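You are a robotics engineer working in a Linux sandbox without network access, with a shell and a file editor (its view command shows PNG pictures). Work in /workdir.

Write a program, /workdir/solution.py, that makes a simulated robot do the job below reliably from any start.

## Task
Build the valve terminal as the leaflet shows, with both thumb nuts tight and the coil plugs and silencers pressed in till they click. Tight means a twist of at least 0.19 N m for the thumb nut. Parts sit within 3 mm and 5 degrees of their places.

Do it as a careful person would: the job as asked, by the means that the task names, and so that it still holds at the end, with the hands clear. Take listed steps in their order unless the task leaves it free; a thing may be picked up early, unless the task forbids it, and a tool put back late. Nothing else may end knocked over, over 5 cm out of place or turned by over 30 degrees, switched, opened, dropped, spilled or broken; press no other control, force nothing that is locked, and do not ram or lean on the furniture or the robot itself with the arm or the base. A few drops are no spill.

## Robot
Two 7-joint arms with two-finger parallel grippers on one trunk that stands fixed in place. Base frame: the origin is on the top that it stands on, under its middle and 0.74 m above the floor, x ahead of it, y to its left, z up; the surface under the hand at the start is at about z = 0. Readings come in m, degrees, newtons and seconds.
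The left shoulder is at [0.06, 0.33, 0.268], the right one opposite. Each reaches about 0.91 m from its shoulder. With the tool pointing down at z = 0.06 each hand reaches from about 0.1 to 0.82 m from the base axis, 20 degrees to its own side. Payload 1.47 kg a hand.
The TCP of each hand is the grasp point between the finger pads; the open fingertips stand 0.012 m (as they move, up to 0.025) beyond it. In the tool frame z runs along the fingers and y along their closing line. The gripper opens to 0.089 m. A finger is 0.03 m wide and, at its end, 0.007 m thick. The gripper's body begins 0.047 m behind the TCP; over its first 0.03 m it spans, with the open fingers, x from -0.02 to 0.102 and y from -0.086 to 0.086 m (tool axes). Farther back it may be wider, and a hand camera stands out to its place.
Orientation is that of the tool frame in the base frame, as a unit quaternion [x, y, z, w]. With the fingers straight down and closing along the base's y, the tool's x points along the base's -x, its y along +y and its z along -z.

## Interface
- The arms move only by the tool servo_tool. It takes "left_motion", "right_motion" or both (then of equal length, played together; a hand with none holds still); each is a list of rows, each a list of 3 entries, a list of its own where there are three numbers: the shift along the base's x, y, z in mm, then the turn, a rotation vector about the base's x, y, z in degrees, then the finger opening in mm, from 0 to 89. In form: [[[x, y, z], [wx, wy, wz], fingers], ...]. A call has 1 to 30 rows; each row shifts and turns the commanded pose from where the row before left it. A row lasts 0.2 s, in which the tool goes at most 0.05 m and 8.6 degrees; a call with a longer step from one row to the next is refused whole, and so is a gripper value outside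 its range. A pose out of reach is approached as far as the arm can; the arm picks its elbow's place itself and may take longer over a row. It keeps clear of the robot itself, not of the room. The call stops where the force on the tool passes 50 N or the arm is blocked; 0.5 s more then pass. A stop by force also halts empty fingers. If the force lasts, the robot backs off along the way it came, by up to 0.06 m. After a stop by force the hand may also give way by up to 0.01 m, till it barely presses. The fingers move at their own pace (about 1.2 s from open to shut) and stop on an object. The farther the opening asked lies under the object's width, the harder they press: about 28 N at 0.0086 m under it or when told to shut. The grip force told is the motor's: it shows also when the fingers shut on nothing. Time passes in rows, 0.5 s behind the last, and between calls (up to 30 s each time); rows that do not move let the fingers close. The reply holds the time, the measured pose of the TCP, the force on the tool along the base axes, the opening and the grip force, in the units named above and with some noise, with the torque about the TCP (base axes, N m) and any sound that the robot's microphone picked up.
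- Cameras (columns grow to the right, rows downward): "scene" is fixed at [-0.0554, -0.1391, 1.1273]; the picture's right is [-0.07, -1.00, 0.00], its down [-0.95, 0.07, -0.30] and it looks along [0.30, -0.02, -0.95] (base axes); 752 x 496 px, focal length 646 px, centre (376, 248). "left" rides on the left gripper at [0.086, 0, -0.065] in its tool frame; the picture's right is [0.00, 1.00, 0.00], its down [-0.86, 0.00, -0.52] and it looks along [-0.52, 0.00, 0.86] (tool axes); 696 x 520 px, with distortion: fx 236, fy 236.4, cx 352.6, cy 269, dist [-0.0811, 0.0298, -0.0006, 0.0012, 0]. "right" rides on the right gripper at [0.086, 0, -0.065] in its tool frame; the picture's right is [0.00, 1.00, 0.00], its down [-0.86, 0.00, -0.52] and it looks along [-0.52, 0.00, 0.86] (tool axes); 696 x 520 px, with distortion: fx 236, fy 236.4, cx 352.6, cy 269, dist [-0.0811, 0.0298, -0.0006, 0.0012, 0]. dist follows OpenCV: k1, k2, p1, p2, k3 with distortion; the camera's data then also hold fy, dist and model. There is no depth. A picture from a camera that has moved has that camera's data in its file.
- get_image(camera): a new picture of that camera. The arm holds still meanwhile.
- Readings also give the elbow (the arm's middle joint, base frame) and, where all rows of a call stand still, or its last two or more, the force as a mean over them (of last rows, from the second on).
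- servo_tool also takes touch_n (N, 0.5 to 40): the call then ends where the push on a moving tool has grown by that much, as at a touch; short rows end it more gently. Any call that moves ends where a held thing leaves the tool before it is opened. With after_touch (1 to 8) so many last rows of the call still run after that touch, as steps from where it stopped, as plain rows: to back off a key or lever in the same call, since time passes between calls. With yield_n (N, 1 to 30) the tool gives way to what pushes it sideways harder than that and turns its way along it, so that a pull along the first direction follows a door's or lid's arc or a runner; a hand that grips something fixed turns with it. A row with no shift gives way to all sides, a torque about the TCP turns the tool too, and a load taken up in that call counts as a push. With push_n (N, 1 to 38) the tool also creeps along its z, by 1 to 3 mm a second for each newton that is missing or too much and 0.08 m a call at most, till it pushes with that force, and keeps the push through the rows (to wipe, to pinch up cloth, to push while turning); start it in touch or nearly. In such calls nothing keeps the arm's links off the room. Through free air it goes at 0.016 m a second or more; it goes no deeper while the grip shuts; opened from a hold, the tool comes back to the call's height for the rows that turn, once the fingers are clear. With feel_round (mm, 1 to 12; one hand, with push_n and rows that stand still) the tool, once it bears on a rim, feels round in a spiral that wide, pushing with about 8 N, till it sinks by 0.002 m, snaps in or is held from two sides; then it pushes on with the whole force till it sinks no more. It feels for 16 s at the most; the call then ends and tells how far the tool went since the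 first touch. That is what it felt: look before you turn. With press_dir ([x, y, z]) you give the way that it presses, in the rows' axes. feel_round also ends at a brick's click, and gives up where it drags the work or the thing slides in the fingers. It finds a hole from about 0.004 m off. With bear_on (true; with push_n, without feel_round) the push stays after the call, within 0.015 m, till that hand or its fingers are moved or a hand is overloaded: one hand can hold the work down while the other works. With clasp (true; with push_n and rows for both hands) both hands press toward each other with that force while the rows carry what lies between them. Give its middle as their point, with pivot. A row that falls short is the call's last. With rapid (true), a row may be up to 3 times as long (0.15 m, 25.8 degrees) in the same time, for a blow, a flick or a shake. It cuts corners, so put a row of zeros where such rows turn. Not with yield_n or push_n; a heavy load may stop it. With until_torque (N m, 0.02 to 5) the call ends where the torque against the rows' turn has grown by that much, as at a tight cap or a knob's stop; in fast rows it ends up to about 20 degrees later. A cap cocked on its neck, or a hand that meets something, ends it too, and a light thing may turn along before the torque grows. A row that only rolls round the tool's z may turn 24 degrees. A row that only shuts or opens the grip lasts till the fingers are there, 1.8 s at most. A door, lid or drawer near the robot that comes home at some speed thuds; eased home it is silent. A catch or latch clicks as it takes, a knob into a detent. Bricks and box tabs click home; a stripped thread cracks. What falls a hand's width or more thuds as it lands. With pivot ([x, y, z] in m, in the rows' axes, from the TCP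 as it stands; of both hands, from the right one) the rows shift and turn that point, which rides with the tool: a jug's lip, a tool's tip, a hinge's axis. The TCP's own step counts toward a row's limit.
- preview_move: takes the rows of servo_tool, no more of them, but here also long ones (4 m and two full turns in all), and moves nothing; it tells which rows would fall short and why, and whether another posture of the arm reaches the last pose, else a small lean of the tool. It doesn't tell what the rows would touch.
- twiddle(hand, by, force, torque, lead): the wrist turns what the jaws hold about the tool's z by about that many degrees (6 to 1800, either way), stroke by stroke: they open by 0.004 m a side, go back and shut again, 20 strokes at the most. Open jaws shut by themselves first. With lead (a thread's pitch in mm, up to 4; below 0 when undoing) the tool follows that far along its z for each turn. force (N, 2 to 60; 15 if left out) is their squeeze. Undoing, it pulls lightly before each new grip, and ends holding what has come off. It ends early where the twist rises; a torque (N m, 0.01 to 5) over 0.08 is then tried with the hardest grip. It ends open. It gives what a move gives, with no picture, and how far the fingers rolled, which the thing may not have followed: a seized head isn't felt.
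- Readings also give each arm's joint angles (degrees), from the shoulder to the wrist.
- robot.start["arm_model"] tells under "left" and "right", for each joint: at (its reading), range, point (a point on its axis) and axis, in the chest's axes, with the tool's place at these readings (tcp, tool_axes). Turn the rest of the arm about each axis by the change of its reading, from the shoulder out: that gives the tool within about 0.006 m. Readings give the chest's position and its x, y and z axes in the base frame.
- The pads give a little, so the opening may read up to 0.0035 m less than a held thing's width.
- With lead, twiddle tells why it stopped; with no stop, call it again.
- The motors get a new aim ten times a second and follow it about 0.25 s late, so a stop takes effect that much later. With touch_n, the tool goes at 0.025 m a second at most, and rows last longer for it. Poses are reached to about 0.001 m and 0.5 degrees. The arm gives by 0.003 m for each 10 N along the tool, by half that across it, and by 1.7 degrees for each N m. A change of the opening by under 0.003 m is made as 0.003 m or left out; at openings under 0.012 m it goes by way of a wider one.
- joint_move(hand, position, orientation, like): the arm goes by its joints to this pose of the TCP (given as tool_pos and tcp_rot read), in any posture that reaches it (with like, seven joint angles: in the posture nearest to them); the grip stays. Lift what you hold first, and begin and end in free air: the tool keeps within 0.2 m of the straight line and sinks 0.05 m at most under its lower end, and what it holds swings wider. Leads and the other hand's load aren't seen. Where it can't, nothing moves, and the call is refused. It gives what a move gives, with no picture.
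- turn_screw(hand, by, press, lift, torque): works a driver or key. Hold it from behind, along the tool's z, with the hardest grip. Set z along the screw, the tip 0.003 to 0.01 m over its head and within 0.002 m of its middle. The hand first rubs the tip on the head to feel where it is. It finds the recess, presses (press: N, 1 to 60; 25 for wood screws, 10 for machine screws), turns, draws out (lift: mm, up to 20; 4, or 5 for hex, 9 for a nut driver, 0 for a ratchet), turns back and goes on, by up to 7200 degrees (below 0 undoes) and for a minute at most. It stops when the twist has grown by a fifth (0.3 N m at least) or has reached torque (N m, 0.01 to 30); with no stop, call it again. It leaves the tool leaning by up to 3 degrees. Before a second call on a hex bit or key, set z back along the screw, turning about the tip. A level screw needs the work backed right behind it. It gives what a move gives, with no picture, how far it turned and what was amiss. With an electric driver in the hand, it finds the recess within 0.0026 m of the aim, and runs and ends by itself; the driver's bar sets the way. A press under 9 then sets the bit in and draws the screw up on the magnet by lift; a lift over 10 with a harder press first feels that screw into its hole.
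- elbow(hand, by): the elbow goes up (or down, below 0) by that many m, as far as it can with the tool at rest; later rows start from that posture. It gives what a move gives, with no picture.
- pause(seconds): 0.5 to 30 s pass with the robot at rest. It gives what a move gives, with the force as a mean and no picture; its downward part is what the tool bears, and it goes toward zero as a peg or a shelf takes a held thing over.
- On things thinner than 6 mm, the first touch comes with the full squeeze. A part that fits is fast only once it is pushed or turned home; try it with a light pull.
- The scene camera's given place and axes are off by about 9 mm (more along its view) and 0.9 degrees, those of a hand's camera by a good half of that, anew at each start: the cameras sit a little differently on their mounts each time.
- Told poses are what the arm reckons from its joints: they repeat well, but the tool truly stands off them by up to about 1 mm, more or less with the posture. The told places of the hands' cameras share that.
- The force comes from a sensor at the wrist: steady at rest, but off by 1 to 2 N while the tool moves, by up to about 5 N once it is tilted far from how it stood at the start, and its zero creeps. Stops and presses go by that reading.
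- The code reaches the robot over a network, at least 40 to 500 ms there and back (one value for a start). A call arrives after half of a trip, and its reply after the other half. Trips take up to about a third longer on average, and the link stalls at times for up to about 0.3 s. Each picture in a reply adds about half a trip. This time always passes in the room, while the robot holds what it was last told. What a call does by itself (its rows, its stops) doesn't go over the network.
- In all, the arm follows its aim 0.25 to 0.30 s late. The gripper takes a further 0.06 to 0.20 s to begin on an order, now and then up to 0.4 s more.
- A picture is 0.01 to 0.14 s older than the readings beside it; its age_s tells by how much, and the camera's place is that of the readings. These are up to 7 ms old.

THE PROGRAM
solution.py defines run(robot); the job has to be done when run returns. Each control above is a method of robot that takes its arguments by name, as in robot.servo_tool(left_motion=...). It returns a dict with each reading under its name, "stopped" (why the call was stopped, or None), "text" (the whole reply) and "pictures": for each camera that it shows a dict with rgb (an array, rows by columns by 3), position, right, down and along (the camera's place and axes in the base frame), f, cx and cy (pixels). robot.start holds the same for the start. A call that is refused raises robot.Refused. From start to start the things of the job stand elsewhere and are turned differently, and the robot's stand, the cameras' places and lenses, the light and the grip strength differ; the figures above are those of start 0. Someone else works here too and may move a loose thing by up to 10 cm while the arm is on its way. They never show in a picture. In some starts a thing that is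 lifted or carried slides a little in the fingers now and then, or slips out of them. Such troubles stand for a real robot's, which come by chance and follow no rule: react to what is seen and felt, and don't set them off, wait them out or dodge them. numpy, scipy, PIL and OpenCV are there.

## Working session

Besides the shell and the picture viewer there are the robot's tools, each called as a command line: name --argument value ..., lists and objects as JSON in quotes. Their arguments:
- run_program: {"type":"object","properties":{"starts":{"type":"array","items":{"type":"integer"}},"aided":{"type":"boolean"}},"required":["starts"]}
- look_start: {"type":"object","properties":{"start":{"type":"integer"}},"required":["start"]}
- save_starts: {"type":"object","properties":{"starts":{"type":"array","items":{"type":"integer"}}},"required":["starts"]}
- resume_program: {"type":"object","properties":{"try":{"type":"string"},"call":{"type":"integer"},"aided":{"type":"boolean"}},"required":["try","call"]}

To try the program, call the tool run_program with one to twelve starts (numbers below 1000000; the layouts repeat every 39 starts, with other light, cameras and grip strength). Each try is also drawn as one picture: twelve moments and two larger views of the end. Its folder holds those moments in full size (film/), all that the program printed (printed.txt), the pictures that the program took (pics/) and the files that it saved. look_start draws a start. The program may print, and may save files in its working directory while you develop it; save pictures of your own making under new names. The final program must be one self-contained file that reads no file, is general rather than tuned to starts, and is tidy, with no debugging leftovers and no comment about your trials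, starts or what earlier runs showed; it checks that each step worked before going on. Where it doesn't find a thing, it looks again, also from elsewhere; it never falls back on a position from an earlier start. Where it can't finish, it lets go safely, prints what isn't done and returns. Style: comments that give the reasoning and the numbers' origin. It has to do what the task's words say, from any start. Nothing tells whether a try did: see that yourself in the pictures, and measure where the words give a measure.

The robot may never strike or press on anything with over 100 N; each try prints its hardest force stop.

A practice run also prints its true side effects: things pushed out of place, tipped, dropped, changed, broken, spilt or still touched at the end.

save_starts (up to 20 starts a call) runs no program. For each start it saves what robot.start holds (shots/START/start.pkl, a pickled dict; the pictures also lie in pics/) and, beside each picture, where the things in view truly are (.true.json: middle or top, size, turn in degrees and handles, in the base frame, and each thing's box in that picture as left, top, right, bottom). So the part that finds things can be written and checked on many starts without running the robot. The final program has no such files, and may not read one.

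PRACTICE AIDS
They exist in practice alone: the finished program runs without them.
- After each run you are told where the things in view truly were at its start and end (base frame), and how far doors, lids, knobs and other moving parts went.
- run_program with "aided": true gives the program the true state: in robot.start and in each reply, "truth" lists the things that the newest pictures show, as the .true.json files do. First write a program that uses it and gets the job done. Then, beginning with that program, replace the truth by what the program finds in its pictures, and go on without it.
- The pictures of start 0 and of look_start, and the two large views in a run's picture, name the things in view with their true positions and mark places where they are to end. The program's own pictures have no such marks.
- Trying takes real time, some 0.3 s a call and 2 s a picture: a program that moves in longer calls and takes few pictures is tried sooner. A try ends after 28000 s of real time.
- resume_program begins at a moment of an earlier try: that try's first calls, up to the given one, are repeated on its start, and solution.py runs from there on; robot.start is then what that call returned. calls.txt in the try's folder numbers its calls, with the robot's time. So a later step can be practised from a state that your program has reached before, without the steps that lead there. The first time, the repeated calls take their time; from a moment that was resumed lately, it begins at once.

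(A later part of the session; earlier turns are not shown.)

```bash
cd /workdir; cat src/20_parts.py dev/dbg.py dev/x_stuck.py dev/x_sil.py; cat dev/t108.py; ls runs | tail -15
```

```text
# ---------------------------------------------------------------- the kit, as measured in close pictures

# The manifold's frame: origin on the table under its middle, x from station 1 to 5, y to the back.
DECK = 30.0
PINS = (-19.5, 19.5)  # two at each station, for the holes in the underside of a valve or the block
STATIONS = [-72.0, -36.0, 0.0, 36.0, 72.0]
STUDS = [(-121.8, -11.9), (121.8, -11.9)]
PORTS = [(-155.0, 18.0), (155.0, 18.0)]
SLEEVE_TOP, STUD_TOP, PORT_TOP = 59.0, 81.0, 46.4

GASKETS = Shape("gaskets", [box((x - 10.3, x + 10.3), (-26.3, 26.3), (DECK, DECK + 0.15), "black") for x in STATIONS], spacing=2.0)
MANIFOLD = Shape("manifold", [
    box((-188.2, 188.2), (-45, 45), (0, 5), "dark", 0.6),
    box((-170, 170), (-34, 34), (5, DECK), "light", 1.6),
    *GASKETS.solids,
    *[rod(x, y, 2.5, (DECK, DECK + 6)) for x in STATIONS for y in PINS],
    *[rod(x, y, 5.0, (DECK, SLEEVE_TOP)) for x, y in STUDS],
    *[rod(x, y, 3.0, (SLEEVE_TOP, STUD_TOP)) for x, y in STUDS],
    *[rod(x, y, 8.0, (DECK, PORT_TOP - 4)) for x, y in PORTS],
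    *[rod(x, y, 8.0, (PORT_TOP - 4, PORT_TOP), "blue", 0.5) for x, y in PORTS],
    *[box((x - 1, x + 11), (-53, -33), (10, 24)) for x in STATIONS]], spacing=2.0)

# Each part's frame stands as the part does when fitted, with the origin under its middle.
COIL_Y, COIL_TOP, SPIGOT_TOP = 16.0, 52.0, 59.2


def valve(name, colour):
    return Shape(name, [
        box((-10.9, 10.9), (-26.8, 26.8), (0, 30), colour, 0.8),
        box((-10.7, 10.7), (COIL_Y - 10.7, COIL_Y + 10.7), (30, COIL_TOP), "black", 1.5),
        box((-4.3, 4.3), (COIL_Y - 4.3, COIL_Y + 4.3), (COIL_TOP, SPIGOT_TOP), "brass", 1.0)])


WHITE_VALVE, BLUE_VALVE = valve("white valve", "light"), valve("blue valve", "blue")
BLOCK = Shape("blanking block", [box((-10.9, 10.9), (-26.8, 26.8), (0, 30), "black", 0.8)])
BAR = Shape("clamp bar", [box((-132.8, 132.8), (-6.9, 6.9), (0, 10), "red", 0.5),
                          *[rod(x, 0, 3.6, (10, 10.1), "red") for x, _ in STUDS]], spacing=1.5)
NUT = Shape("thumb nut", [rod(0, 0, 12.3, (5.2, 17), "brass", 0.5), rod(0, 0, 7, (0, 5.2), "brass"),
                          rod(0, 0, 3, (17, 17.1), "black"), rod(0, 0, 3, (-0.1, 0), "black")])
PLUG = Shape("coil plug", [box((-8.85, 8.85), (-8.85, 8.85), (0, 21.9), "orange", 0.6), rod(0, 0, 5.2, (21.9, 27), "black", 0.8)])
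STEM = 13.7
SILENCER = Shape("silencer", [rod(0, 0, 2.9, (0, STEM), "light", 0.8), rod(0, 0, 8.4, (STEM, 20.4), "light", 0.3),
                              rod(0, 0, 7.7, (20.4, 35), "brown", 0.3), rod(0, 0, 7.2, (35, 49.5), "brown", 1.5)])
HOLDER = Shape("silencer holder", [box((-45, 45), (-16, 16), (0, 18), "dark", 0.5)], spacing=1.5)
SKYLINE = box((-83, 83), (-27, 27), (0, 109))  # the room on the manifold that the valves with their plugs come to take


def leaflet(pose, grown=0.0):
    """The leaflet as posed solids: its floor, the sheet that leans back from the floor's front, and the prop behind that."""
    floor = box((-210 - grown, 210 + grown), (-99.5, 99.5), (0, 1))
    sheet = box((-210 - grown, 210 + grown), (-grown, 4 + 2 * grown), (0, 304 + grown))
    prop = box((-150 - grown, 150 + grown), (45, 96 + grown), (0, 255 + grown))
    return [(pose, floor), (pose @ shift(y=-99.5) @ turn(-30 * X), sheet), (pose, prop)]


# The work place round the manifold: the table's top, the wall behind it, and the side tables with what stands on them.
TABLE = box((-615, 615), (-380, 415), (-30, 0), "table")
SURROUNDINGS = [box((-1500, 1500), (415, 700), (0, 1500)),
                box((-1500, -650), (-600, 415), (0, 300)), box((650, 1500), (-600, 415), (0, 300))]
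# The leaflet stands 170 to 280 behind the manifold, turned by up to 15 degrees; till it is found, this is kept free.
LEAFLET_ZONE = [(shift(y=65) @ turn(-24 * X), box((-370, 370), (0, 60), (0, 290))),
                (np.eye(4), box((-370, 370), (190, 415), (0, 268)))]
import pickle, os, time, traceback
np.set_printoptions(suppress=True, precision=2, linewidth=250)
LOG = open('log.txt', 'w')
def log(*a): print(*a, file=LOG, flush=True)
SKIP = ('left_', 'right_', 'chest', 't:', 'left joints', 'right joints')
G = dict(n=0, pics=0, truth=[], job=None, t0=time.time())
_call = Rig.call
def _logged(self, control, **a):
    try: r = _call(self, control, **a)
    except self.robot.Refused as e:
        G['n'] += 1; log('   REFUSED', control, e, np.round(a.get('like', 0))); raise
    G['n'] += 1
    if r.get('truth') is not None and r.get('pictures'): G['truth'] = r['truth']
    keys = {k: v for k, v in r.items() if not k.startswith(SKIP) and not k.startswith('stopped') and k not in ('text', 'pictures', 'truth', 't', 'stopped', 'taken')}
    side = a.get('hand') or a.get('camera') or ('left' if 'left_motion' in a else 'right')
    arm = self.arms[side == 'right']
    opts = {k: v for k, v in a.items() if not k.endswith('_motion') and k not in ('position', 'orientation', 'like', 'hand', 'camera', 'press_dir')}
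    extra = 'dq %.1f' % np.abs(arm.joints - a['like']).max() if control == 'joint_move' else ''
    if control == 'get_image':
        G['pics'] += 1; job = G['job']; P = dict(r['pictures'][side]); P['rgb'] = cv2.imencode('.png', np.asarray(P['rgb'], np.uint8))[1]
        h = job.hands.hold
        pickle.dump(dict(P=P, truth=r.get('truth'), state={k: v for k, v in self.arms[0].readings.items() if k not in ('pictures', 'truth', 'text', 'arm_model')},
                         things=[(t.kind.name, t.pose, t.fitted, t.sharpness, t.trust) for t in job.bench.things], fitted=list(job.fitted), n=G['n'],
                         hold=h and (h.thing.kind.name, h.pose, tuple(h.move.grasp))), open('%03d_%s.pkl' % (G['pics'], side[0]), 'wb'))
        log('  #%d PIC %03d_%s' % (G['n'], G['pics'], side[0]), 'by', traceback.extract_stack()[-3].name); return r
    log('  #%d %.0fs %s %s' % (G['n'], self.arms[0].readings['t'], control[:5], side[0]), opts or '', arm.tool[:3, 3].round(1), 'F', arm.force, 'w %.1f' % arm.opening, 'T', np.array(arm.readings[side + '_wrist_torque']), 'q', arm.joints.round().astype(int), 'dR', difference(G.get('ref', arm.tool), arm.tool)[3:].round(1) if control != 'joint_move' and 'ref' in G else '', (r.get('stopped') or '')[:70], keys or '', extra)
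    return r
Rig.call = _logged
def wrap(cls, name, after=None, before=None):
    old = getattr(cls, name)
    def new(self, *a, **k):
        b = before(self, *a, **k) if before else None
        r = old(self, *a, **k)
        if after: after(self, r, b, *a, **k)
        return r
    setattr(cls, name, new)
def truth_near(c, d=20): return [(u['name'][-6:], (1000 * np.array(u['centre']) - c).round(1), u['yaw'], u['tilt']) for u in G['truth'] if length(1000 * np.array(u['centre']) - c) < d]
def _begun(self, *a):
    b = self.bench; pickle.dump((b.manifold, [x.camera.mount for x in b.rig.arms]), open('cal.pkl', 'wb')); pickle.dump(self.sheets[0][0], open('tent.pkl', 'wb'))
    log('BEGUN M', b.manifold[:2, 3], round(heading(b.manifold), 1), len(self.sightings), 'tent', self.sheets[0][0][:2, 3], [difference(x.camera.told_mount, x.camera.mount) for x in b.rig.arms])
wrap(Lookout, 'begin', _begun)
def _obs(self, r, b, view):
    old, t0 = b; now = self.bench.things
    f = lambda t: '%s(%.0f,%.0f,%.0f|%.0f,%.0f s%.1f t%.1f%s)' % (t.kind.name.replace('silencer holder', 'holder')[:5], *t.middle, heading(t.pose), np.degrees(np.arccos(np.clip(t.pose[2, 2], -1, 1))), t.sharpness, t.trust, '?' * t.unsure)
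    log('   obs %d things %.1fs' % (len(now), time.time() - t0), ' '.join('-' + f(t) for t in old if t not in now and not any(length(u.middle - t.middle) < 8 and u.kind is t.kind for u in now)), ' '.join('+' + f(t) for t in now if t not in old))
wrap(Lookout, 'observe', _obs, lambda self, *a: (list(self.bench.things), time.time()))
def _rec(evidences, kind, point, places):
    t0 = time.time(); r = _reconstruct(evidences, kind, point, places)
    log('STUDY', kind.name, point.round(), len(evidences), 'views ->', r and (r.middle.round(1), 'up', r.pose[2, :3].round(2), 'yaw %.0f' % heading(r.pose)), '%.0fs' % (time.time() - t0), 'truth', truth_near(r.middle if r else point, 20 if r else 80)); return r
_reconstruct, reconstruct = reconstruct, _rec
wrap(Job, 'lose', None, lambda self, step: log('LOSE', step.name, 'b %.2f' % G.get('backing', 0), truth_near(apply(self.bench.manifold @ step.place, step.kind.shape.middle), 40)))
wrap(Lookout, 'search', None, lambda self: log('SEARCH'))
wrap(Lookout, 'inspect', lambda self, r, b, t: r and log('INSPECTED', t.kind.name, t.middle))
wrap(Hands, 'drag', lambda self, r, b, t, d: log('   truth after', truth_near(b, 80)), lambda self, t, d: (log('DRAG', t.kind.name, t.middle.round(), d.arm.side, 'way', d.way.round(), 'tool z', d.access.pose[:3, 2], 'cost %.0f' % d.access.cost), t.middle)[1])
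wrap(Job, 'attempt', lambda self, r, b, task: log('DONE' if r else 'AGAIN', task.name, '%.0fs' % self.rig.arms[0].readings['t']))
wrap(Hands, 'pick', None, lambda self, t, m: log('PICK', t.kind.name, t.middle.round(), m.arm.side, 'fits' if m.fits else 'STAGE to %s' % m.place.pose[:3, 3].round(), 'cost %.0f %.0f %.0f' % (m.grasp.cost, m.pick.cost, m.place.cost), 'real %.0f' % (time.time() - G['t0'])))
def _held(self, r, b, thing, move):
    tm = shift(*self.shape.middle); log('   hold vs plan', difference(inverse(move.grasp.tool) @ tm, self.pose @ tm))
wrap(Hold, '__init__', _held)
def _meas(self, r, b, view):
    tm = shift(*self.shape.middle); log('   measure %.2f' % r, difference(b @ tm, self.pose @ tm), 'truth', truth_near(apply(view.tool @ self.pose, self.shape.middle)))
wrap(Hold, 'measure', _meas, lambda self, v: self.pose)
wrap(Job, 'manifold_in', lambda self, r, b, view, step, *a: log('   manifold', difference(self.bench.manifold @ step.place, r @ step.place)))
wrap(Job, 'seat', lambda self, r, b, step, arm, tool: log('SEAT', step.name, r, 'from', b, 'to', difference(tool, arm.tool)), lambda self, step, arm, tool: (G.update(ref=tool), difference(tool, arm.tool))[1])
wrap(Job, 'come_over', lambda self, r, b, *a: G.update(ref=r[1]))
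wrap(Hands, 'withdraw', lambda *a: G.pop('ref', 0))
wrap(Job, 'locate', lambda self, r, b, step, arm: log('   locate %.1f b %.2f' % (r, G['backing']), truth_near(apply(self.bench.manifold @ step.place, step.kind.shape.middle))))
_bf = best_fit
def best_fit(*a):
    r = _bf(*a); G['backing'] = r[1]; return r
_refine = refine
def refine(view, thing, cover, prior):
    p = thing.middle; r = _refine(view, thing, cover, prior)
    if prior is not ON_TABLE: log('   low %.2f' % r, thing.middle - p, 'truth', truth_near(thing.middle))
    return r
_print = print
def print(*a, **k):
    if 'file' not in k: log('SAY', *a)
    _print(*a, **k)
wrap(Job, '__init__', lambda self, r, b, robot: (G.update(job=self), pickle.dump(robot.start, open('start.pkl', 'wb'))))
_run = run
def run(robot):
    try: _run(robot)
    except Exception: log(traceback.format_exc()); raise
    finally: print('real %.0f cpu %.0f sim %.0f calls %d pics %d fitted %d' % (time.time() - G['t0'], time.process_time(), G['job'].rig.arms[0].readings['t'], G['n'], G['pics'], len(G['job'].fitted)))


class Proxy:
    def __init__(self, robot):
        self.robot, self.start = robot, dict({'chest position': [0.0, -0.0, 0.2681], 'chest axes': [[1.0, 0.0004, 0.0], [-0.0004, 1.0, 0.0], [0.0, 0.0, 1.0]], 'arm_model': {'left': {'at': [39.17, 0.97, 7.41, 93.61, -0.16, 85.37, -133.38], 'range': [[-175.0, 175.0], [-116.0, 118.0], [-175.0, 175.0], [-3.0, 181.0], [-175.0, 175.0], [-95.0, 178.0], [-175.0, 175.0]], 'point': [[0.06, 0.33, 0.0], [0.06, 0.33, 0.0], [0.0639, 0.3269, 0.293], [0.0999, 0.2887, 0.2921], [0.3389, 0.0363, 0.342], [0.3389, 0.0363, 0.342], [0.3913, -0.0189, 0.2451]], 'axis': [[0.0, 0.0, -1.0], [0.6317, 0.7752, 0.0], [-0.0132, 0.0107, -0.9999], [0.7264, 0.6873, -0.0022], [-0.685, 0.7242, 0.0798], [0.7265, 0.6871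, 0.0007], [-0.0012, 0.0002, 1.0]], 'slides': [False, False, False, False, False, False, False], 'tcp': [0.3914, -0.019, 0.0953], 'tool_axes': [[-1.0, -0.0004, -0.0012], [-0.0004, 1.0, -0.0002], [0.0012, -0.0002, -1.0]]}, 'right': {'at': [-79.46, -15.29, -8.02, 112.67, -2.05, 82.4, 93.11], 'range': [[-175.0, 175.0], [-116.0, 118.0], [-175.0, 175.0], [-3.0, 181.0], [-175.0, 175.0], [-95.0, 178.0], [-175.0, 175.0]], 'point': [[0.06, -0.33, 0.0], [0.06, -0.33, 0.0], [0.0459, -0.2541, 0.2827], [0.0478, -0.3047, 0.2964], [0.0637, -0.654, 0.3283], [0.0637, -0.654, 0.3283], [0.0679, -0.7301, 0.2314]], 'axis': [[0.0, 0.0, 1.0], [0.9831, 0.183, 0.0], [-0.0482, 0.2592, 0.9646], [0.9981, 0.0488, 0.0368], [0.0532, -0.99, -0.131], [0.9986, 0.0535, 0.0013], [0.0014, -0.0012, -1.0]], 'slides': [False, False, False, False, False, False, False], 'tcp': [0.0681, -0.7302, 0.0816], 'tool_axes': [[-1.0, 0.0007, -0.0014], [0.0007, 1.0, -0.0012], [0.0014, -0.0012, -1.0]]}}}, **{k: v for k, v in robot.start.items() if k != 'pictures'})
        self.start['pictures'] = {s: dict(p, rgb=np.zeros((520, 696, 3))) for s, p in {'left': {'position': [0.3049, -0.0183, 0.4281], 'right': [-0.0017, 1.0, 0.0015], 'down': [0.8554, 0.0007, 0.5179], 'along': [0.5179, 0.0021, -0.8554], 'f': 236.0, 'cx': 352.6, 'cy': 269.0, 'fy': 236.4, 'dist': [-0.0811, 0.0298, -0.0006, 0.0012, 0.0]}, 'right': {'position': [-0.0182, -0.7307, 0.4137], 'right': [-0.0007, 1.0, 0.0005], 'down': [0.8553, 0.0003, 0.5181], 'along': [0.5181, 0.0008, -0.8553], 'f': 236.0, 'cx': 352.6, 'cy': 269.0, 'fy': 236.4, 'dist': [-0.0811, 0.0298, -0.0006, 0.0012, 0.0]}}.items()}
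    def __getattr__(self, name): return getattr(self.robot, name)
def run(robot):
    job = Job(Proxy(robot)); st = robot.start
    print(st.get('right_tool_pos'), st.get('right_joint angles'), st.get('right_tcp_rot'))
    for ang in [None] + list(range(0, 360, 45)):
        way = Z + (0 if ang is None else 0.8 * turn(ang * Z)[:3, 0])
        r = robot.preview_move(right_motion=[[(20 * way).tolist(), [0, 0, 0], 0]] * 4)
        print(ang, r['text'][:300].replace('\n', ' | '))
    arm = job.rig.arms[1]
    arm.asked = 0
    print(arm.tool.round(2))
    job.hands.withdraw(arm)
    print(arm.tool.round(2), arm.joints)
    print(open('log.txt').read())
_init = Job.__init__
def _only(self, robot):
    _init(self, robot)
    self.tasks = [t for t in self.tasks if t.step.kind is MUFFLER]
Job.__init__ = _only
Job.make_room = lambda self, _: True
import glob,re
for f in sorted(glob.glob('/workdir/runs/03[2589]_start*/log.txt')):
    L=open(f).read().split('\n'); on=False; out=[]
    for l in L:
        if l.startswith('SEAT') and 'thumb' in l: on=True; out.append('|'+l.split()[1][0].upper())
        if l.startswith('DONE retight'): break
        if not on: continue
        if l.startswith('   locate'): out.append(l.split()[1])
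        if ' twidd ' in l:
            by=float(re.search(r"'by': (?:np.float64\()?(-?[\d.]+)",l).group(1)); r=re.search(r"'fingers rolled': (-?[\d.]+)",l)
            out.append('[%s%.0f>%s%s]'%('T' if 'torque\'' in l else '',by,r and '%.0f'%float(r.group(1)),'!' if ('too hard' in l or 'rose' in l) else ''))
    print(f.split('/')[3][2:].replace('_start','_'),' '.join(out))
038_start417
038_start420
038_start424
039_start398
039_start399
039_start400
039_start401
039_start402
039_start403
039_start404
039_start405
039_start406
039_start407
039_start454
039_start463
```

```bash
cd /workdir; python dev/t108.py; grep -n "twidd" runs/039_start400/log.txt | cut -c1-420
```

```text
2_161 |L 5.2 [1440>1150] 2.3 [719>719] 0.3 0.3 |R 6.6 [1440>1000] 2.6 [840>840] 1.0 [241>241] -0.3 -0.6 [T720>204!] [T720>1!] [T720>212!] [T720>1!] [T720>1!]
2_170 |L 5.6 [1440>1110] 2.7 [870>870] 1.4 [412>412] -0.4 -0.6 |R 6.3 [1440>1100] 3.1 [994>669] 1.6 [484>484] 0.6 0.3 [T720>1!] [T720>21!] [T720>1!]
2_20 |L 5.5 [1440>1110] 3.3 [1066>900] 0.8 0.6 |R 6.8 [1440>1020] 3.4 [1132>910] 0.9 [228>228] 0.6 0.7 [T720>240!] [T720>1!] [T720>142!] [T720>1!] [T720>10!]
2_200 |L 5.0 [1440>1150] 2.5 [806>806] 1.3 [374>374] 0.3 0.5 |R 6.8 [1440>1010] 2.3 [727>727] 1.0 [262>228!] 1.3 [T720>109!] [T720>163!] [T720>21!] [T720>59!] [T720>478!]
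2_21 |L 6.0 [1440>1090] 3.4 [1103>900] 0.8 0.9 |R 6.1 [1440>1200] 2.9 [927>890] 0.6 0.5 [T720>172!] [T720>1!] [T720>156!] [T720>1!] [T720>1!]
2_22 |L 5.2 [1440>1090] 3.0 [983>890] 1.3 [352>352] 0.4 0.6 |R 6.7 [1440>1070] 3.0 [968>890] 0.5 0.8 [T720>173!] [T720>1!] [T720>21!] [T720>1!]
2_23 |L 5.7 [1440>1090] 3.3 [1086>890] 1.4 [396>396] 0.2 -0.3 |R 6.4 [1440>1040] 2.8 [901>793!] 0.9 [T720>173!] [T720>1!] [T720>120!] [T720>53!] [T720>22!]
2_24 |L 5.7 [1440>1150] 2.9 [924>900] 0.7 0.7 |R 6.8 [1440>1000] 3.6 [1203>900] 1.2 [310>310] -0.1 -0.0 [T720>103!] [T720>1!] [T720>281!] [T720>1!] [T720>1!]
2_25 
2_26 |L 5.4 [1440>1110] 3.0 [974>900] 0.6 0.6 |R 6.7 [1440>1020] 2.7 [870>870] 0.6 0.5 [T720>377!] [T720>1!] [T720>142!] [T720>1!] [T720>17!]
2_27 
2_28 |L 5.6 [1440>1100] 3.0 [980>900] 0.9 [221>221] 0.1 -0.1 |R 6.4 [1440>1020] 3.2 [1038>900] 1.0 [256>229!] 0.8 [T720>40!] [T720>1!] [T720>16!]
5_29 |L 6.4 [1440>1030] 2.5 [786>786] 1.3 [360>360] 0.2 0.2 |R 6.0 [1440>1180] 2.1 [662>662] 0.4 0.9 [T720>360!] [T720>1!] [T720>35!] [T720>1!]
5_30 |L 5.4 [1440>1150] 2.5 [776>776] 1.6 [468>468] -0.6 -0.8
5_300 |L 6.1 [1440>1030] 3.2 [1029>900] 0.6 0.7 |R 5.8 [1440>1030] 2.6 [810>810] 1.0 [249>249] 0.2 0.1 [T720>208!] [T720>1!] [T720>166!] [T720>1!] [T720>1!]
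5_31 |L 5.0 [1440>1090] 3.5 [1135>900] 1.0 [238>238] -0.0 -0.0 |R 6.6 [1440>990] 2.9 [942>900] 0.9 0.9 [T720>230!] [T720>17!] [T720>10!] [T720>1!]
5_32 |L 5.6 [1440>1020] 3.5 [1139>900] 1.0 [263>263] 0.6 0.7 |R 5.3 [1440>1020] 2.8 [889>889] 0.7 0.7 [T720>260!] [T720>1!] [T720>17!] [T720>2!]
5_33 |L 6.7 [1440>1050] 3.3 [1090>900] 0.9 0.9 |R 5.7 [1440>1030] 3.5 [1142>940] 1.0 [261>261] 0.1 0.2 [T720>133!] [T720>1!] [T720>152!] [T720>1!] [T720>21!]
5_34 |L 5.2 [1440>1110] 3.5 [1153>900] 1.0 [243>243] 0.3 0.2 |R 6.0 [1440>1040] 3.5 [1139>890] 1.0 [242>242] 0.1 -0.1 [T720>27!] [T720>2!] [T720>17!]
5_35 |L 6.1 [1440>1020] 3.0 [959>890] 0.6 0.4 |R 6.1 [1440>1050] 3.0 [967>910] 0.9 0.9 [T720>303!] [T720>2!] [T720>123!] [T720>27!] [T720>17!]
5_36 |L 6.7 [1440>910] 3.7 [1226>900] 1.1 [278>278] 1.0 [249>249] -0.4 0.4 |R 6.7 [1440>990] 2.5 [789>788] 1.7 [502>136!] 0.5 [T720>332!] [T720>1!] [T720>661!] [T720>444!] [T720>1!]
5_37 |L 5.8 [1440>1090] 3.0 [987>900] 0.9 0.5 |R 6.5 [1440>1020] 3.5 [1156>890] 1.1 [304>304] 0.1 0.1 [T720>163!] [T720>1!] [T720>373!] [T720>152!] [T720>74!] [T720>171!]
5_38 |L 5.2 [1440>1110] 2.8 [904>900] 0.4 0.3 |R 6.5 [1440>1020] 2.8 [912>910] 0.5 0.6 [T720>369!] [T720>1!] [T720>142!] [T720>1!] [T720>17!]
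5_64 |L 5.5 [1440>1090] 3.5 [1153>900] 1.1 [305>305] 0.1 0.2 |R 6.4 [1440>1020] 2.5 [791>791] 0.6 0.9 [T720>226!] [T720>17!] [T720>1!] [T720>1!]
8_390 |L 6.7 [1440>1070] 2.3 [704>704] 0.7 0.7 |R 6.5 [1440>1000] 2.8 [917>900] 0.3 0.1 [T720>410!] [T720>1!] [T720>311!] [T720>17!] [T720>1!]
8_391 |L 5.7 [1440>1110] 2.8 [890>890] 0.7 0.7 |R 6.7 [1440>1020] 3.1 [1003>910] 0.7 0.5 [T720>331!] [T720>1!] [T720>143!] [T720>1!] [T720>2!]
8_392 |L 5.5 [1440>1110] 3.0 [965>900] -0.4 0.5 |R 6.0 [1440>1020] 3.1 [998>910] 0.6 0.8 [T720>379!] [T720>1!] [T720>142!] [T720>1!] [T720>161!] [T720>30!]
8_393 |L 5.9 [1440>1110] 2.1 [663>663] 1.2 [318>318] 0.6 0.9 |R 6.5 [1440>920] 3.4 [1121>900] 0.8 0.8 [T720>445!] [T720>1!] [T720>473!] [T720>1!] [T720>30!]
8_394 |L 6.4 [1440>1040] 2.9 [924>900] 0.4 0.2 |R 6.4 [1440>1020] 3.1 [1018>910] 0.6 0.6 [T720>336!] [T720>1!] [T720>150!] [T720>1!] [T720>21!]
8_395 |L 5.7 [1440>1150] 2.6 [841>841] 0.4 0.4 |R 5.9 [1440>1180] 2.6 [824>824] 0.5 0.3 [T720>246!] [T720>1!] [T720>125!] [T720>1!] [T720>17!]
8_396 |L 5.4 [1440>1100] 2.7 [873>873] 0.9 0.9 |R 6.6 [1440>1030] 3.1 [1024>900] 0.7 0.7 [T720>336!] [T720>1!] [T720>202!] [T720>1!] [T720>247!] [T720>451!]
8_397 |L 5.7 [1440>1100] 3.6 [1195>900] 1.0 [266>266] 0.7 1.0 |R 6.8 [1440>1020] 3.3 [1064>900] 1.0 [265>197!] 0.5 [T720>31!] [T720>17!] [T720>17!]
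8_415 |L 5.5 [1440>1090] 3.4 [1111>900] 1.0 [237>237] 0.0 -0.0 |R 6.4 [1440>1020] 2.8 [890>890] 0.9 [229>229] -0.2 0.5 [T720>122!] [T720>29!] [T720>1!] [T720>59!] [T720>1!]
8_417 |L 6.9 [1440>1030] 2.9 [926>900] 0.4 0.3 |R 6.6 [1440>1030] 2.8 [910>900] 0.7 0.5 [T720>336!] [T720>1!] [T720>234!] [T720>1!] [T720>21!]
8_420 |L 5.5 [1440>1150] 2.3 [729>729] 1.6 [470>470] -0.5 -0.4 |R 6.2 [1440>1190] 2.4 [743>743] 1.1 [278>169!] 0.4 [T720>2!] [T720>214!] [T720>22!] [T720>2!]
8_424 |L 5.7 [1440>1110] 3.4 [1101>900] 0.9 0.6 |R 6.1 [1440>1040] 3.5 [1140>890] 0.9 0.8 [T720>363!] [T720>1!] [T720>153!] [T720>1!] [T720>14!]
9_398 
9_399 |L 7.1 [1440>1110] 3.4 [1106>900] 1.6 [476>457!] -0.6 |R 6.5 [1440>1100] 3.3 [1075>761] 2.2 [682>8!] 2.2 2.5 [785>8!] 2.4 [T720>1!] [T720>1!] [T720>1!]
9_400 |L 5.8 [1440>1100] 4.4 [1440>900] 1.6 [482>440!] -1.1 |R 5.9 [1440>1020] 2.8 [906>205!] 2.4 2.9 [945>840] 2.1 [653>221!] 2.9 3.3 [1070>79!] 2.3 [T720>10!] [T720>21!] [T720>16!]
9_401 |L 6.4 [1440>1040] 3.4 [1112>900] 0.8 0.6 |R 6.1 [1440>1100] 2.8 [897>897] 0.3 0.4 [T720>277!] [T720>1!] [T720>212!] [T720>1!] [T720>1!]
9_402 |L 5.7 [1440>1090] 3.1 [997>900] 0.6 0.7 |R 5.9 [1440>1020] 3.8 [1261>890] 1.3 [345>318!] 0.2 [T720>36!] [T720>192!] [T720>1!] [T720>1!]
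9_403 |L 5.6 [1440>1110] 3.4 [1130>900] 0.9 [219>220] -0.2 -0.2 |R 6.2 [1440>1100] 3.5 [1145>940] 0.9 [233>233] 0.6 0.9 [T720>1!] [T720>11!] [T720>1!]
9_404 |L 5.9 [1440>1110] 3.6 [1175>900] 1.0 [270>270] -0.8 -0.4 |R 6.5 [1440>1020] 2.5 [793>793] 1.4 [409>330!] 0.3 [T720>1!] [T720>1!] [T720>11!]
9_405 |L 5.3 [1440>1050] 4.2 [1408>900] 1.8 [552>552] -0.6 -0.5 |R 6.9 [1440>1020] 3.1 [1013>230!] 3.5 3.2 [1062>840] 2.2 [692>82!] 2.6 3.0 [961>81!] 2.1 [T720>16!] [T720>1!] [T720>17!]
9_406 |L 5.6 [1440>1080] 2.6 [824>824] 1.1 [293>293] 0.1 -0.2 |R 6.7 [1440>1070] 3.6 [1205>900] 1.4 [389>238!] -0.0 [T720>10!] [T720>12!] [T720>17!]
9_407 |L 7.2 [1440>1040] 3.1 [1008>900] 0.1 0.4 |R 6.5 [1440>920] 3.4 [1124>900] 0.9 1.2 [T720>500!] [T720>1!] [T720>212!] [T720>494] [T720>35!] [T720>58!] [T720>0!]
9_454 |L 5.2 [1440>1090] 3.1 [1019>900] 0.7 0.3 |R 5.4 [1440>1020] 3.7 [1214>890] 1.3 [372>371] -0.4 -0.2 [T720>2!] [T720>156!] [T720>1!] [T720>1!]
9_463 |L 5.7 [1440>1110] 3.5 [1150>900] 1.0 [266>266] -0.5 -0.4 |R 6.2 [1440>1030] 3.2 [1055>900] 0.7 0.6 [T720>143!] [T720>17!] [T720>21!] [T720>21!]
383:  #275 560s twidd r {'by': 1440.0, 'force': 15, 'lead': np.float64(1.0)} [288.9 241.4 101.8] F [0.1 0.3 0.5] w 36.3 T [-0.05  0.01  0.02] q [ 79  36 -15  88  11  57 172] dR [  0.4   0.1 159.8]  {'fingers rolled': 1100.0, 'strokes': 7} 
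388:  #278 623s twidd r {'by': 1440.0, 'force': 15, 'lead': np.float64(1.0)} [288.7 241.8 101.1] F [-0.4  0.9  0.3] w 37.6 T [-0.13 -0.06  0.01] q [ 77  36 -11  89   8  56 174] dR [  0.1  -0.5 159.5]  {'fingers rolled': 900.0, 'strokes': 6} 
393:  #281 680s twidd r {'by': np.float64(482.0171451629791), 'force': 15, 'lead': np.float64(1.0)} [288.7 241.6  99.4] F [-0.6  1.   0.4] w 37.6 T [-0.15 -0.09  0.02] q [ 47  39  27  88 -20  58 -16] dR [0.1 0.3 6.4] it turns too hard, or the strokes slip, at about 0.32 N m {'fingers rolled': 440.0, 'strokes': 6} 
449:  #319 805s twidd l {'by': 1440.0, 'force': 15, 'lead': np.float64(1.0)} [287.4  -1.9 100. ] F [ 0.1 -0.2 -0.2] w 37.6 T [ 0.03  0.01 -0.02] q [  34   -1   22  142    2   38 -156] dR [  -0.3   -0.9 -120.3]  {'fingers rolled': 1020.0, 'strokes': 7} 
454:  #322 842s twidd l {'by': np.float64(905.6528673300644), 'force': 15, 'lead': np.float64(1.0)} [287.7  -2.2  98.7] F [ 0.  -0.1  0. ] w 38.0 T [ 0.01  0.   -0.03] q [ 30  -1  26 142   1  38  -1] dR [-1.1  0.1 34.5] it turns too hard, or the strokes slip, at about 0.23 N m {'fingers rolled': 205.0, 'strokes': 4} 
471:  #333 921s twidd l {'by': np.float64(945.2356652587397), 'force': 15, 'lead': np.float64(1.0)} [288.2  -2.3 100.5] F [ 0.5 -0.2 -0.1] w 37.2 T [ 0.02  0.08 -0.02] q [  37   -1   18  141    1   39 -154] dR [  -0.3   -0.3 -119. ]  {'fingers rolled': 840.0, 'strokes': 8} 
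476:  #336 981s twidd l {'by': np.float64(652.755417630607), 'force': 15, 'lead': np.float64(1.0)} [287.6  -2.2  98.1] F [ 0.2 -0.3 -0.1] w 38.4 T [ 0.04  0.04 -0.02] q [ 31   0  24 141   1  39 104] dR [  0.1   0.4 139.3] it turns too hard, or the strokes slip, at about 0.38 N m {'fingers rolled': 221.0, 'strokes': 7} 
496:  #348 1022s twidd l {'by': np.float64(1070.4595279101763), 'force': 15, 'lead': np.float64(1.0)} [287.7  -2.2 100.7] F [ 0.4 -0.1 -0.3] w 37.6 T [ 0.01  0.06 -0.02] q [ 40  -1  16 141   1  39 127] dR [ -0.4   0.1 -18. ] it turns too hard, or the strokes slip, at about 0.37 N m {'fingers rolled': 79.0, 'strokes': 4} 
509:  #357 1044s twidd l {'by': 720, 'force': 15, 'lead': np.float64(1.0), 'torque': 0.26} [288.   -1.3  98.5] F [ 0.4  0.1 -0.2] w 37.2 T [-0.02  0.06 -0.01] q [ 38  -1  17 142   0  39 126] dR [ -0.2  -0.2 -18.9] the twist at the wrist rose to the torque asked for {'fingers rolled': 10.0, 'strokes': 2} 
526:  #372 1084s twidd r {'by': 720, 'force': 15, 'lead': np.float64(1.0), 'torque': 0.26} [288.8 242.3  99.4] F [ 0.1  0.7 -0.1] w 37.6 T [-0.11  0.02  0.01] q [70 36 -2 89  1 56  3] dR [  0.1   0.1 -25.6] the twist at the wrist rose to the torque asked for {'fingers rolled': 21.0, 'strokes': 2} 
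537:  #381 1107s twidd r {'by': 720, 'force': 15, 'lead': np.float64(1.0), 'torque': 0.26} [288.3  -2.4  98.8] F [ 0.1  0.9 -0.2] w 37.2 T [-0.14  0.01  0.  ] q [ 55  -1   0 142   0  39 -17] dR [  0.1   0.2 -17.4] the twist at the wrist rose to the torque asked for {'fingers rolled': 16.0, 'strokes': 2} 
```

```bash
cd /workdir; cat src/30_robot.py src/68_reading.py
```

```text
# ---------------------------------------------------------------- the robot's body

DOWN = np.diag([-1.0, 1.0, -1.0, 1.0])  # fingers down, the camera on the robot's side
WIDEST = 89.0
FINGER_HALF = 15.0


def tip_reach(opening):
    """How far the fingertips stand beyond the TCP: they swing on 55 mm links, 12 mm out when open, 25 at most."""
    return np.sqrt(55.0 ** 2 - (opening / 2 - 9.0) ** 2) - 29.8


def finger_solids(opening):
    """Both fingers with their knuckles in the tool frame, each with the sphere size that models it."""
    tip, inner = tip_reach(opening), opening / 2
    pieces = [(FINGER_HALF, 0, 7, -16, 0, 3.5), (FINGER_HALF + 1, 0, 13, -42, -16, 6.5),
              (18, 0, 20, -60, -40, 10), (12, 15, 50, -76, -52, 12)]
    return [(box((-wide, wide), (side * (inner + near), side * (inner + far)), (tip + back, tip + front)), radius)
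            for side in (-1, 1) for wide, near, far, back, front, radius in pieces]


def hand_in_view(tool, opening, grown):
    """The posed solids of a hand that its own camera sees."""
    solids = [solid for solid, _ in finger_solids(opening)] + [box((-26, 26), (-90, 90), (-100, -40))]
    return [(tool, solid._replace(half=solid.half + grown)) for solid in solids]


# The gripper's body and wrist, its camera with the stalk, and the box on its other side.
HAND_BODY = np.vstack([
    spheres_in(box((-24, 24), (-58, 58), (-100, -47)), 22), spheres_in(box((-35, 35), (-52, 52), (-160, -90)), 35),
    spheres_in(rod(0, 0, 44, (-280, -130)), 44), spheres_in(box((68, 106), (-19, 19), (-88, -47)), 15),
    [[45, 0, -115, 14], [65, 0, -100, 14]], spheres_in(box((-62, -28), (-24, 24), (-124, -74)), 14)])


HAND_HULL = np.array([[0, 0, -10, 62], [0, 0, -95, 75], [86, 0, -68, 34]], float)  # all of it, roughly
# The robot refuses to bring these spheres within 70 of a shoulder column's axis, as preview_move tells.
GUARDED = np.array([[0, 0, -13, 40], [0, 0, -85, 71], [82, 0, -89, 28]], float)


@functools.lru_cache
def hand_spheres(opening):
    corners = [(x, side * (opening / 2 + y), tip_reach(opening), 0)
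               for x in (-FINGER_HALF, FINGER_HALF) for side in (-1, 1) for y in (0, 7)]
    return np.vstack([spheres_in(solid, radius) for solid, radius in finger_solids(opening)] + [corners, HAND_BODY])


# The trunk: its round foot and neck, the plate on them with a flange at its rear, and the room that its leaning mast takes up.
TRUNK = [rod(0, 0, 50, (0, 62)), rod(0, 0, 35, (62, 91)), box((-112, 72), (-28, 28), (91, 108)), rod(-78, 0, 40, (100, 122)),
         box((-75, 15), (-25, 25), (108, 260)), box((-330, -25), (-45, 45), (260, 900))]


class Chain:
    """One arm's kinematics, from the model that the robot tells."""

    def __init__(self, model, chest):
        self.rest = np.array(model["at"])
        self.low, self.high = np.array(model["range"]).T
        self.points = apply(chest, 1000 * np.array(model["point"]))
        self.axes = unit(np.array(model["axis"]) @ chest[:3, :3].T)
        self.tool = chest @ frame(*model["tool_axes"], 1000 * np.array(model["tcp"]))
        self.cross = np.cross(np.eye(3), self.axes[:, None])
        self.shoulder = self.points[0]
        x, y, z = self.shoulder
        self.column = [rod(x, y, 66, (0, 16)), rod(x, y, 54, (0, z)), rod(x, y, 72, (z - 55, z + 55)),
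                       box((x - 115, x), (y - 25, y + 25), (0, 50))]
        self.guard = rod(x, y, 70, (55, z))

    def links(self, joints):
        """How each of the seven links has moved from its told rest, for a stack of postures."""
        angle = np.radians(joints - self.rest)[..., None, None]
        each = np.zeros(joints.shape + (4, 4))
        each[..., :3, :3] = np.eye(3) + np.sin(angle) * self.cross + (1 - np.cos(angle)) * (self.cross @ self.cross)
        each[..., :3, 3] = self.points - (each[..., :3, :3] @ self.points[..., None])[..., 0]
        each[..., 3, 3] = 1
        for k in range(1, 7):
            each[:, k] = each[:, k - 1] @ each[:, k]
        return each

    def joint_places(self, links):
        return (links[..., :3, :3] @ self.points[..., None])[..., 0] + links[..., :3, 3]

    def tool_poses(self, joints):
        return self.links(joints)[:, 6] @ self.tool

    def solve(self, targets, joints, steps, easing=0):
        """Damped least squares from a stack of postures; also tells which of them got there.

        In the first few steps, as many as easing says, the elbow swings to take joints away from their ends.
        """
        lever = 250.0  # mm that count as much as a radian
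        for step in range(steps + 1):
            links = self.links(joints)
            tool = links[:, 6] @ self.tool
            error = difference(tool, np.broadcast_to(targets, tool.shape))
            arrived = (length(error[:, :3]) < 0.3) & (length(error[:, 3:]) < 0.1)
            if step == steps or (arrived.all() and step >= easing):
                return joints, arrived
            error[:, 3:] = np.radians(error[:, 3:]) * lever
            axes = (links[..., :3, :3] @ self.axes[..., None])[..., 0]
            slope = np.concatenate([np.cross(axes, tool[:, None, :3, 3] - self.joint_places(links)), axes * lever], -1)
            normal = np.swapaxes(slope, 1, 2) @ slope + 60.0 * np.eye(6)
            wish = 0.7 * np.radians(np.clip(joints, self.low + 30, self.high - 30) - joints)[..., None] * (step < easing)
            change = np.degrees(wish + slope @ np.linalg.solve(normal, error[..., None] - np.swapaxes(slope, 1, 2) @ wish))[..., 0]
            joints = joints + change * np.minimum(1, 35 / np.maximum(np.abs(change).max(1), 1e-9))[:, None]

    def postures(self, target):
        """Postures all round the elbow's circle that reach a pose."""
        way = target[:3, 3] - self.shoulder
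        bearing = np.degrees(np.arctan2(way[1], way[0]))
        sense = np.sign(self.axes[0, 2])  # the two arms count their roll joints in opposite senses
        seeds = np.array([[sense * (bearing + swing), -20 - 0.5 * abs(swing), -sense * swing, 135, roll, bend, 0.0]
                          for swing in (-85, -65, -45, -25, -10, 0, 10, 25, 45, 65, 85)
                          for roll, bend in ((-sense * swing, 70), (90, 60), (-90, 60), (180 + sense * swing, -30))])
        tools = self.tool_poses(seeds)
        flange = (self.links(seeds)[:, 6, :3, :3] @ self.axes[6] * tools[:, :3, 2]).sum(1)
        seeds[:, 6] = flange * np.degrees(np.arctan2(tools[:, :3, 1] @ target[:3, 0], tools[:, :3, 0] @ target[:3, 0]))
        joints, arrived = self.solve(target, seeds, 22)
        joints = joints[arrived]
        twin = joints.copy()  # the shoulder reaches the same place bent the other way
        twin[:, [0, 2]] += 180
        twin[:, 1] *= -1
        middle = (self.low + self.high) / 2
        joints = (np.vstack([joints, twin]) - middle + 180) % 360 - 180 + middle
        cramped = joints[np.abs(self.slack(joints)) < 25]
        if len(cramped):
            eased, arrived = self.solve(target, cramped, 12, easing=8)
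            joints = np.vstack([joints, eased[arrived]])
        return joints[self.slack(joints) > 0]

    def slack(self, joints):
        """How far the joint nearest to the end of its range is from it.

        With the upper arm rolled one way, the robot stops the folding forearm sooner, short of the shoulder's housing.
        """
        to_housing = 192.5 - 28 * np.sin(np.radians(joints[:, 2])) - joints[:, 3]
        return np.minimum(np.minimum(joints - self.low, self.high - joints).min(-1), to_housing)

    def elbow_lean(self, joints):
        """By how many degrees the arm's plane leans from the upright."""
        places = self.joint_places(self.links(joints))
        normal = unit(np.cross(places[:, 3] - self.shoulder, places[:, 5] - self.shoulder))
        return np.degrees(np.arcsin(normal[:, 2]))

    def arm_spheres(self, joints):
        """Spheres round the links, from the upper arm (first five) by the forearm to the wrist (last three)."""
        places = self.joint_places(self.links(joints))
        layout = [(1, 2, 0.45, 62), (1, 2, 0.7, 62), (2, 3, 0.0, 65), (2, 3, 1.0, 85), (3, 4, 0.25, 75),
                  (3, 4, 0.5, 65), (3, 4, 0.75, 65), (3, 4, 1.0, 72)]
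        return np.stack([np.column_stack([places[:, a] + part * (places[:, b] - places[:, a]), np.full(len(places), r)])
                         for a, b, part, r in layout], 1)

    def bulges(self, joints):
        """Spheres round what stands out of those: the forearm's plate beside the elbow, its tube, and its bow to the wrist."""
        links = self.links(joints)
        places = self.joint_places(links)
        axes = -np.sign(self.axes[0, 2]) * (links[:, 3:6, :3, :3] @ self.axes[3:6, :, None])[..., 0]
        # From the elbow (3) or the wrist (5): along the elbow's axis, back along the forearm, along the wrist's axis.
        layout = [(3, (60, 0, 0), 55), (5, (60, 335, 0), 52), (5, (60, 265, 0), 50), (5, (0, 255, 0), 52),
                  (5, (0, 180, 0), 50), (5, (0, 125, 45), 42), (5, (0, 70, 70), 40), (5, (0, 0, 62), 50)]
        return np.stack([np.column_stack([places[:, joint] + np.array(way) @ axes, np.full(len(places), r)])
                         for joint, way, r in layout], 1)
# ---------------------------------------------------------------- finding parts in a picture

# The materials that betray a part on the table, the least patch of them (mm2) that counts, and the parts that may be behind it.
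SEEDS = [(("red",), 150, [CLAMP]), (("blue",), 60, [BLUE]), (("orange", "brown", "brass"), 50, [COIL_PLUG, MUFFLER, THUMB]),
         (("light", "dark", "black"), 150, [WHITE, BLUE, BLANK, STAND])]
# The one material by which a part gives itself away on other ground than the table.
TELLTALE = {WHITE: "black", BLUE: "blue", BLANK: "black", CLAMP: "red", THUMB: "brass", COIL_PLUG: "orange", MUFFLER: "brown"}
ON_TABLE = stiffness((3, 3, 0.01, 0.01, 0.01, 8))
ON_PLACE = stiffness((1, 1, 3, 0.5, 0.5, 0.5))


def refine(view, thing, cover, prior):
    """Fits a thing to the edges, which may lie up to 2.2 mm off at first, and gives their support."""
    shape, reach = thing.kind.shape, max(2, 2.2 * view.scale(thing.middle))
    thing.pose = fit_pose(shape, thing.pose, [(view, cover)], prior, np.geomspace(reach, 1.5, 5))
    return support(shape, thing.pose, [(view, cover)])


def by_its_holes(thing, sights):
    """Turns the blanking block over, in thought, if its pin holes say so: nothing else tells its underside from its top."""
    spots = lattice(80) * 6

    def darkness(pose):
        total = 0.0
        for (view, cover), y in itertools.product(sights, PINS):
            points = apply(pose, np.column_stack([spots + (0, y), np.zeros(len(spots))]))
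            hole, pixels = points.mean(0), view.pixels(points)
            wide_open = view.scale(hole) * (unit(hole - view.eye) @ pose[:3, 2]) > 0.35  # then it spans two pixels
            if wide_open and view.shows(pixels).all() and not cover.hide(view.eye, points).any():
                light = np.log(view.sample(view.rgb, pixels[None])[0].mean(1) + 5)
                # A hole is darker than the face round it by 0.45 to 2.2 in log brightness, grain by under 0.15.
                total += np.clip(np.median(light) - light[length(spots) < 2.5].min() - 0.28, -0.1, 0.3)
        return total

    over = thing.pose @ shift(*2 * BLOCK.middle) @ turn(180 * Y)
    if thing.kind is BLANK and darkness(over) > darkness(thing.pose):
        thing.pose = over


def identify(evidence, patch, kinds, upset):
    """The part of one of these kinds, lying on the table, that best explains a patch, and its support.

    A part is taken to lie as it was laid out unless the picture clearly says otherwise or its kind is among the upset.
    """
    view, chance, found = evidence.view, np.random.default_rng(0), []
    for kind in kinds:
        shape = kind.shape
        for order, rest in enumerate(kind.rests):
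            odds, count = (1, 400) if order == 0 else (0.95, 400) if kind in upset else (0.75, 120)
            # Each guess lays some point of the part, turned some way, on some pixel of the patch.
            guesses = np.column_stack([np.zeros((count, 2)), np.linspace(0, 360, count)])
            points = apply(planar(guesses) @ rest, chance.choice(shape.face_points, (count, 1)))[:, 0]
            rays = evidence.rays[chance.choice(patch, count)]
            guesses[:, :2] = (view.eye + rays * (points - view.eye)[:, 2:] / rays[:, 2:] - points)[:, :2]
            best, area = climb(lambda values: evidence.weigh(shape, planar(values) @ rest)[0], guesses,
                               np.abs(rest[:3, :3]) @ shape.bounds.half, flips=True)
            found.append((odds * area, Thing(kind, planar(best[None])[0] @ rest)))
    found.sort(key=lambda each: -each[0])
    cover = Obstacles(evidence.posed)
    rivals = [(area, thing, refine(view, thing, cover, ON_TABLE)) for area, thing in found[:3] if area >= 0.7 * max(found[0][0], 0)]
    return max(rivals, key=lambda rival: rival[0] * (0.5 + rival[2]), default=(0, None, 0))[1:]


def reconcile(evidence, thing, backing, known):
    """Keeps what was known of a part that is found anew unless the picture says otherwise: it may not show the bar's ends."""
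    view, shape, cover = evidence.view, thing.kind.shape, Obstacles(evidence.posed)
    for old in known:
        if old.kind is thing.kind and length(old.middle - thing.middle) < length(shape.bounds.half):
            kept = Thing(old.kind, old.pose)
            backings = np.array([refine(view, kept, cover, ON_TABLE), backing])
            merits = evidence.weigh(shape, np.array([kept.pose, thing.pose]))[0] * (0.5 + backings)
            if merits[0] > 0.96 * merits[1]:
                thing, backing = kept, backings[0]
    by_its_holes(thing, [(view, cover)])
    return thing, backing


def detect(evidence, wanted, upset, known):
    """The parts of the wanted kinds that a picture shows besides its known scene, the largest patches taken first."""
    found, tried = [], {colours: np.zeros(len(evidence.rays), bool) for colours, _, _ in SEEDS}
    for _ in range(24):
        patches = [(area, patch, colours, kinds) for colours, least, kinds in SEEDS if wanted.intersection(kinds)
                   for area, patch in evidence.patches(colours) if area > least and tried[colours][patch].mean() < 0.5]
        if not patches:
            break
        _, patch, colours, kinds = max(patches, key=lambda each: each[0])
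        tried[colours][patch] = True
        thing, backing = identify(evidence, patch, [kind for kind in kinds if kind in wanted], upset)
        if thing:
            thing, backing = reconcile(evidence, thing, backing, known)
            seen = evidence.appraise(thing.kind.shape, thing.pose)
            room = Obstacles(evidence.posed).clearance(carry(thing.pose, thing.kind.spheres))
            # True parts fit by 0.4 to 0.85 with a support of 0.5 to 1; shadows and slivers of other things fail in one of these.
            if min(seen.fit / 0.25, backing / 0.4, (seen.fit + backing) / 0.9, seen.share / 0.4) > 1 and room > -4:
                thing.sharpness, thing.trust = seen.sharpness, seen.fit + backing + min(seen.sharpness, 1)
                evidence.paint(thing.solids)
                found.append(thing)
    return found


def laid_flat(kind, pose):
    """The pose of the rest on the table that a pose is close to, or None."""
    ups = (np.array(kind.rests)[:, None] @ kind.twins).reshape(-1, 4, 4)[:, 2]
    up, middle = ups[(ups[:, :3] @ pose[2, :3]).argmax()], apply(pose, kind.shape.middle)
    lean, height = np.cross(pose[:3, :3] @ up[:3], Z), up @ np.append(kind.shape.middle, 1)
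    if length(lean) > 0.45 or abs(middle[2] - height) > 6:
        return None
    flat = turn(np.degrees(np.arcsin(length(lean))) * unit(lean)) @ pose
    return shift(*(np.append(middle[:2], height) - apply(flat, kind.shape.middle))) @ flat


def reconstruct(evidences, kind, point, places):
    """The part of a kind that several pictures show round a point, however it lies and on whatever; None if they show none.

    The places are the poses in which such parts are fitted.
    """
    shape, scene, chance = kind.shape, Obstacles(evidences[0].posed), np.random.default_rng(0)
    sights = [(evidence.view, Obstacles(evidence.posed)) for evidence in evidences]
    # The part lies where the pictures' patches of its colours meet.
    cells = point * (1, 1, 0) + np.mgrid[-68:69:4, -68:69:4, 4:130:4].reshape(3, -1).T
    votes = sum(np.max([evidence.judge(apply(inverse(evidence.view.pose), cells), colour)[1]
                        for colour in set(shape.face_colours)], 0) for evidence in evidences).reshape(35, 35, -1)
    cells = cells[np.argsort(-uniform_filter(votes, 3).ravel())[:100]]
    skin = np.column_stack([shape.edge_points, np.zeros(len(shape.edge_points))])[::len(shape.edge_points) // 120]

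    def merit(poses, loose=True):
        """What a pose explains, less for each mm by which a loose part floats or is sunk into something."""
        explained, _, whole = np.sum([evidence.weigh(shape, poses) for evidence in evidences], 0)
        return explained - 0.04 * whole * loose * np.maximum(0, np.abs(scene.clearance(carry(poses, skin), 8)) - 1)

    found = []
    for rest in kind.rests + [np.eye(4)]:
        centred = shift(*-apply(rest, shape.middle)) @ rest
        guesses = np.column_stack([np.zeros((400, 2)), np.linspace(0, 360, 400),
                                   chance.normal(0, 25, (400, 2)) * chance.random((400, 1)) ** 2, np.zeros(400)])
        spots = chance.choice(cells, 400)
        points = apply(spatial(guesses) @ centred, chance.choice(shape.face_points, (400, 1)))[:, 0]
        guesses[:, [0, 1, 5]] = spots - 0.7 * points
        best, area = climb(lambda values: merit(spatial(values) @ centred), guesses,
                           np.abs(rest[:3, :3]) @ shape.bounds.half, np.geomspace(4, 0.6, 14), flips=True)
        found.append((area, spatial(best[None])[0] @ centred))
    poses = [fit_pose(shape, pose, sights, stiffness((2, 2, 2, 6, 6, 6)), (3, 3, 2, 2, 1.5, 1.5))
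             for _, pose in sorted(found, key=lambda each: -each[0])[:3]]
    flats = [fit_pose(shape, flat, sights, ON_TABLE, (2, 2, 1.5, 1.5))
             for pose in poses if (flat := laid_flat(kind, pose)) is not None]
    placed = [fit_pose(shape, raised(place, height), sights, ON_PLACE, (3, 2, 2, 1.5, 1.5))
              for place in places if length((place[:3, 3] - point)[:2]) < 100 for height in (0, 4)]
    # A pose that is free in all six ways fits better by chance alone, and needs something besides the table to lean on.
    propped = Obstacles(evidences[0].posed[1:]).clearance(carry(np.array(poses), skin)) < 2.5
    odds, poses = np.append(np.where(propped, 0.85, 0.65), np.ones(len(flats + placed))), np.array(poses + flats + placed)
    backings = np.array([support(shape, pose, sights) for pose in poses])
    merits = merit(poses, np.arange(len(poses)) < len(poses) - len(placed))
    best = (odds * merits * (0.5 + backings)).argmax()
    thing = Thing(kind, poses[best])
    by_its_holes(thing, sights)
    _, judged, whole = np.sum([evidence.weigh(shape, thing.pose[None]) for evidence in evidences], 0)[:, 0]
    thing.sharpness, fit = np.inf, merits[best] / max(judged, 1)
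    return thing if min(fit / 0.15, backings[best] / 0.35, (fit + backings[best]) / 0.8, judged / whole / 0.25) > 1 else None
```

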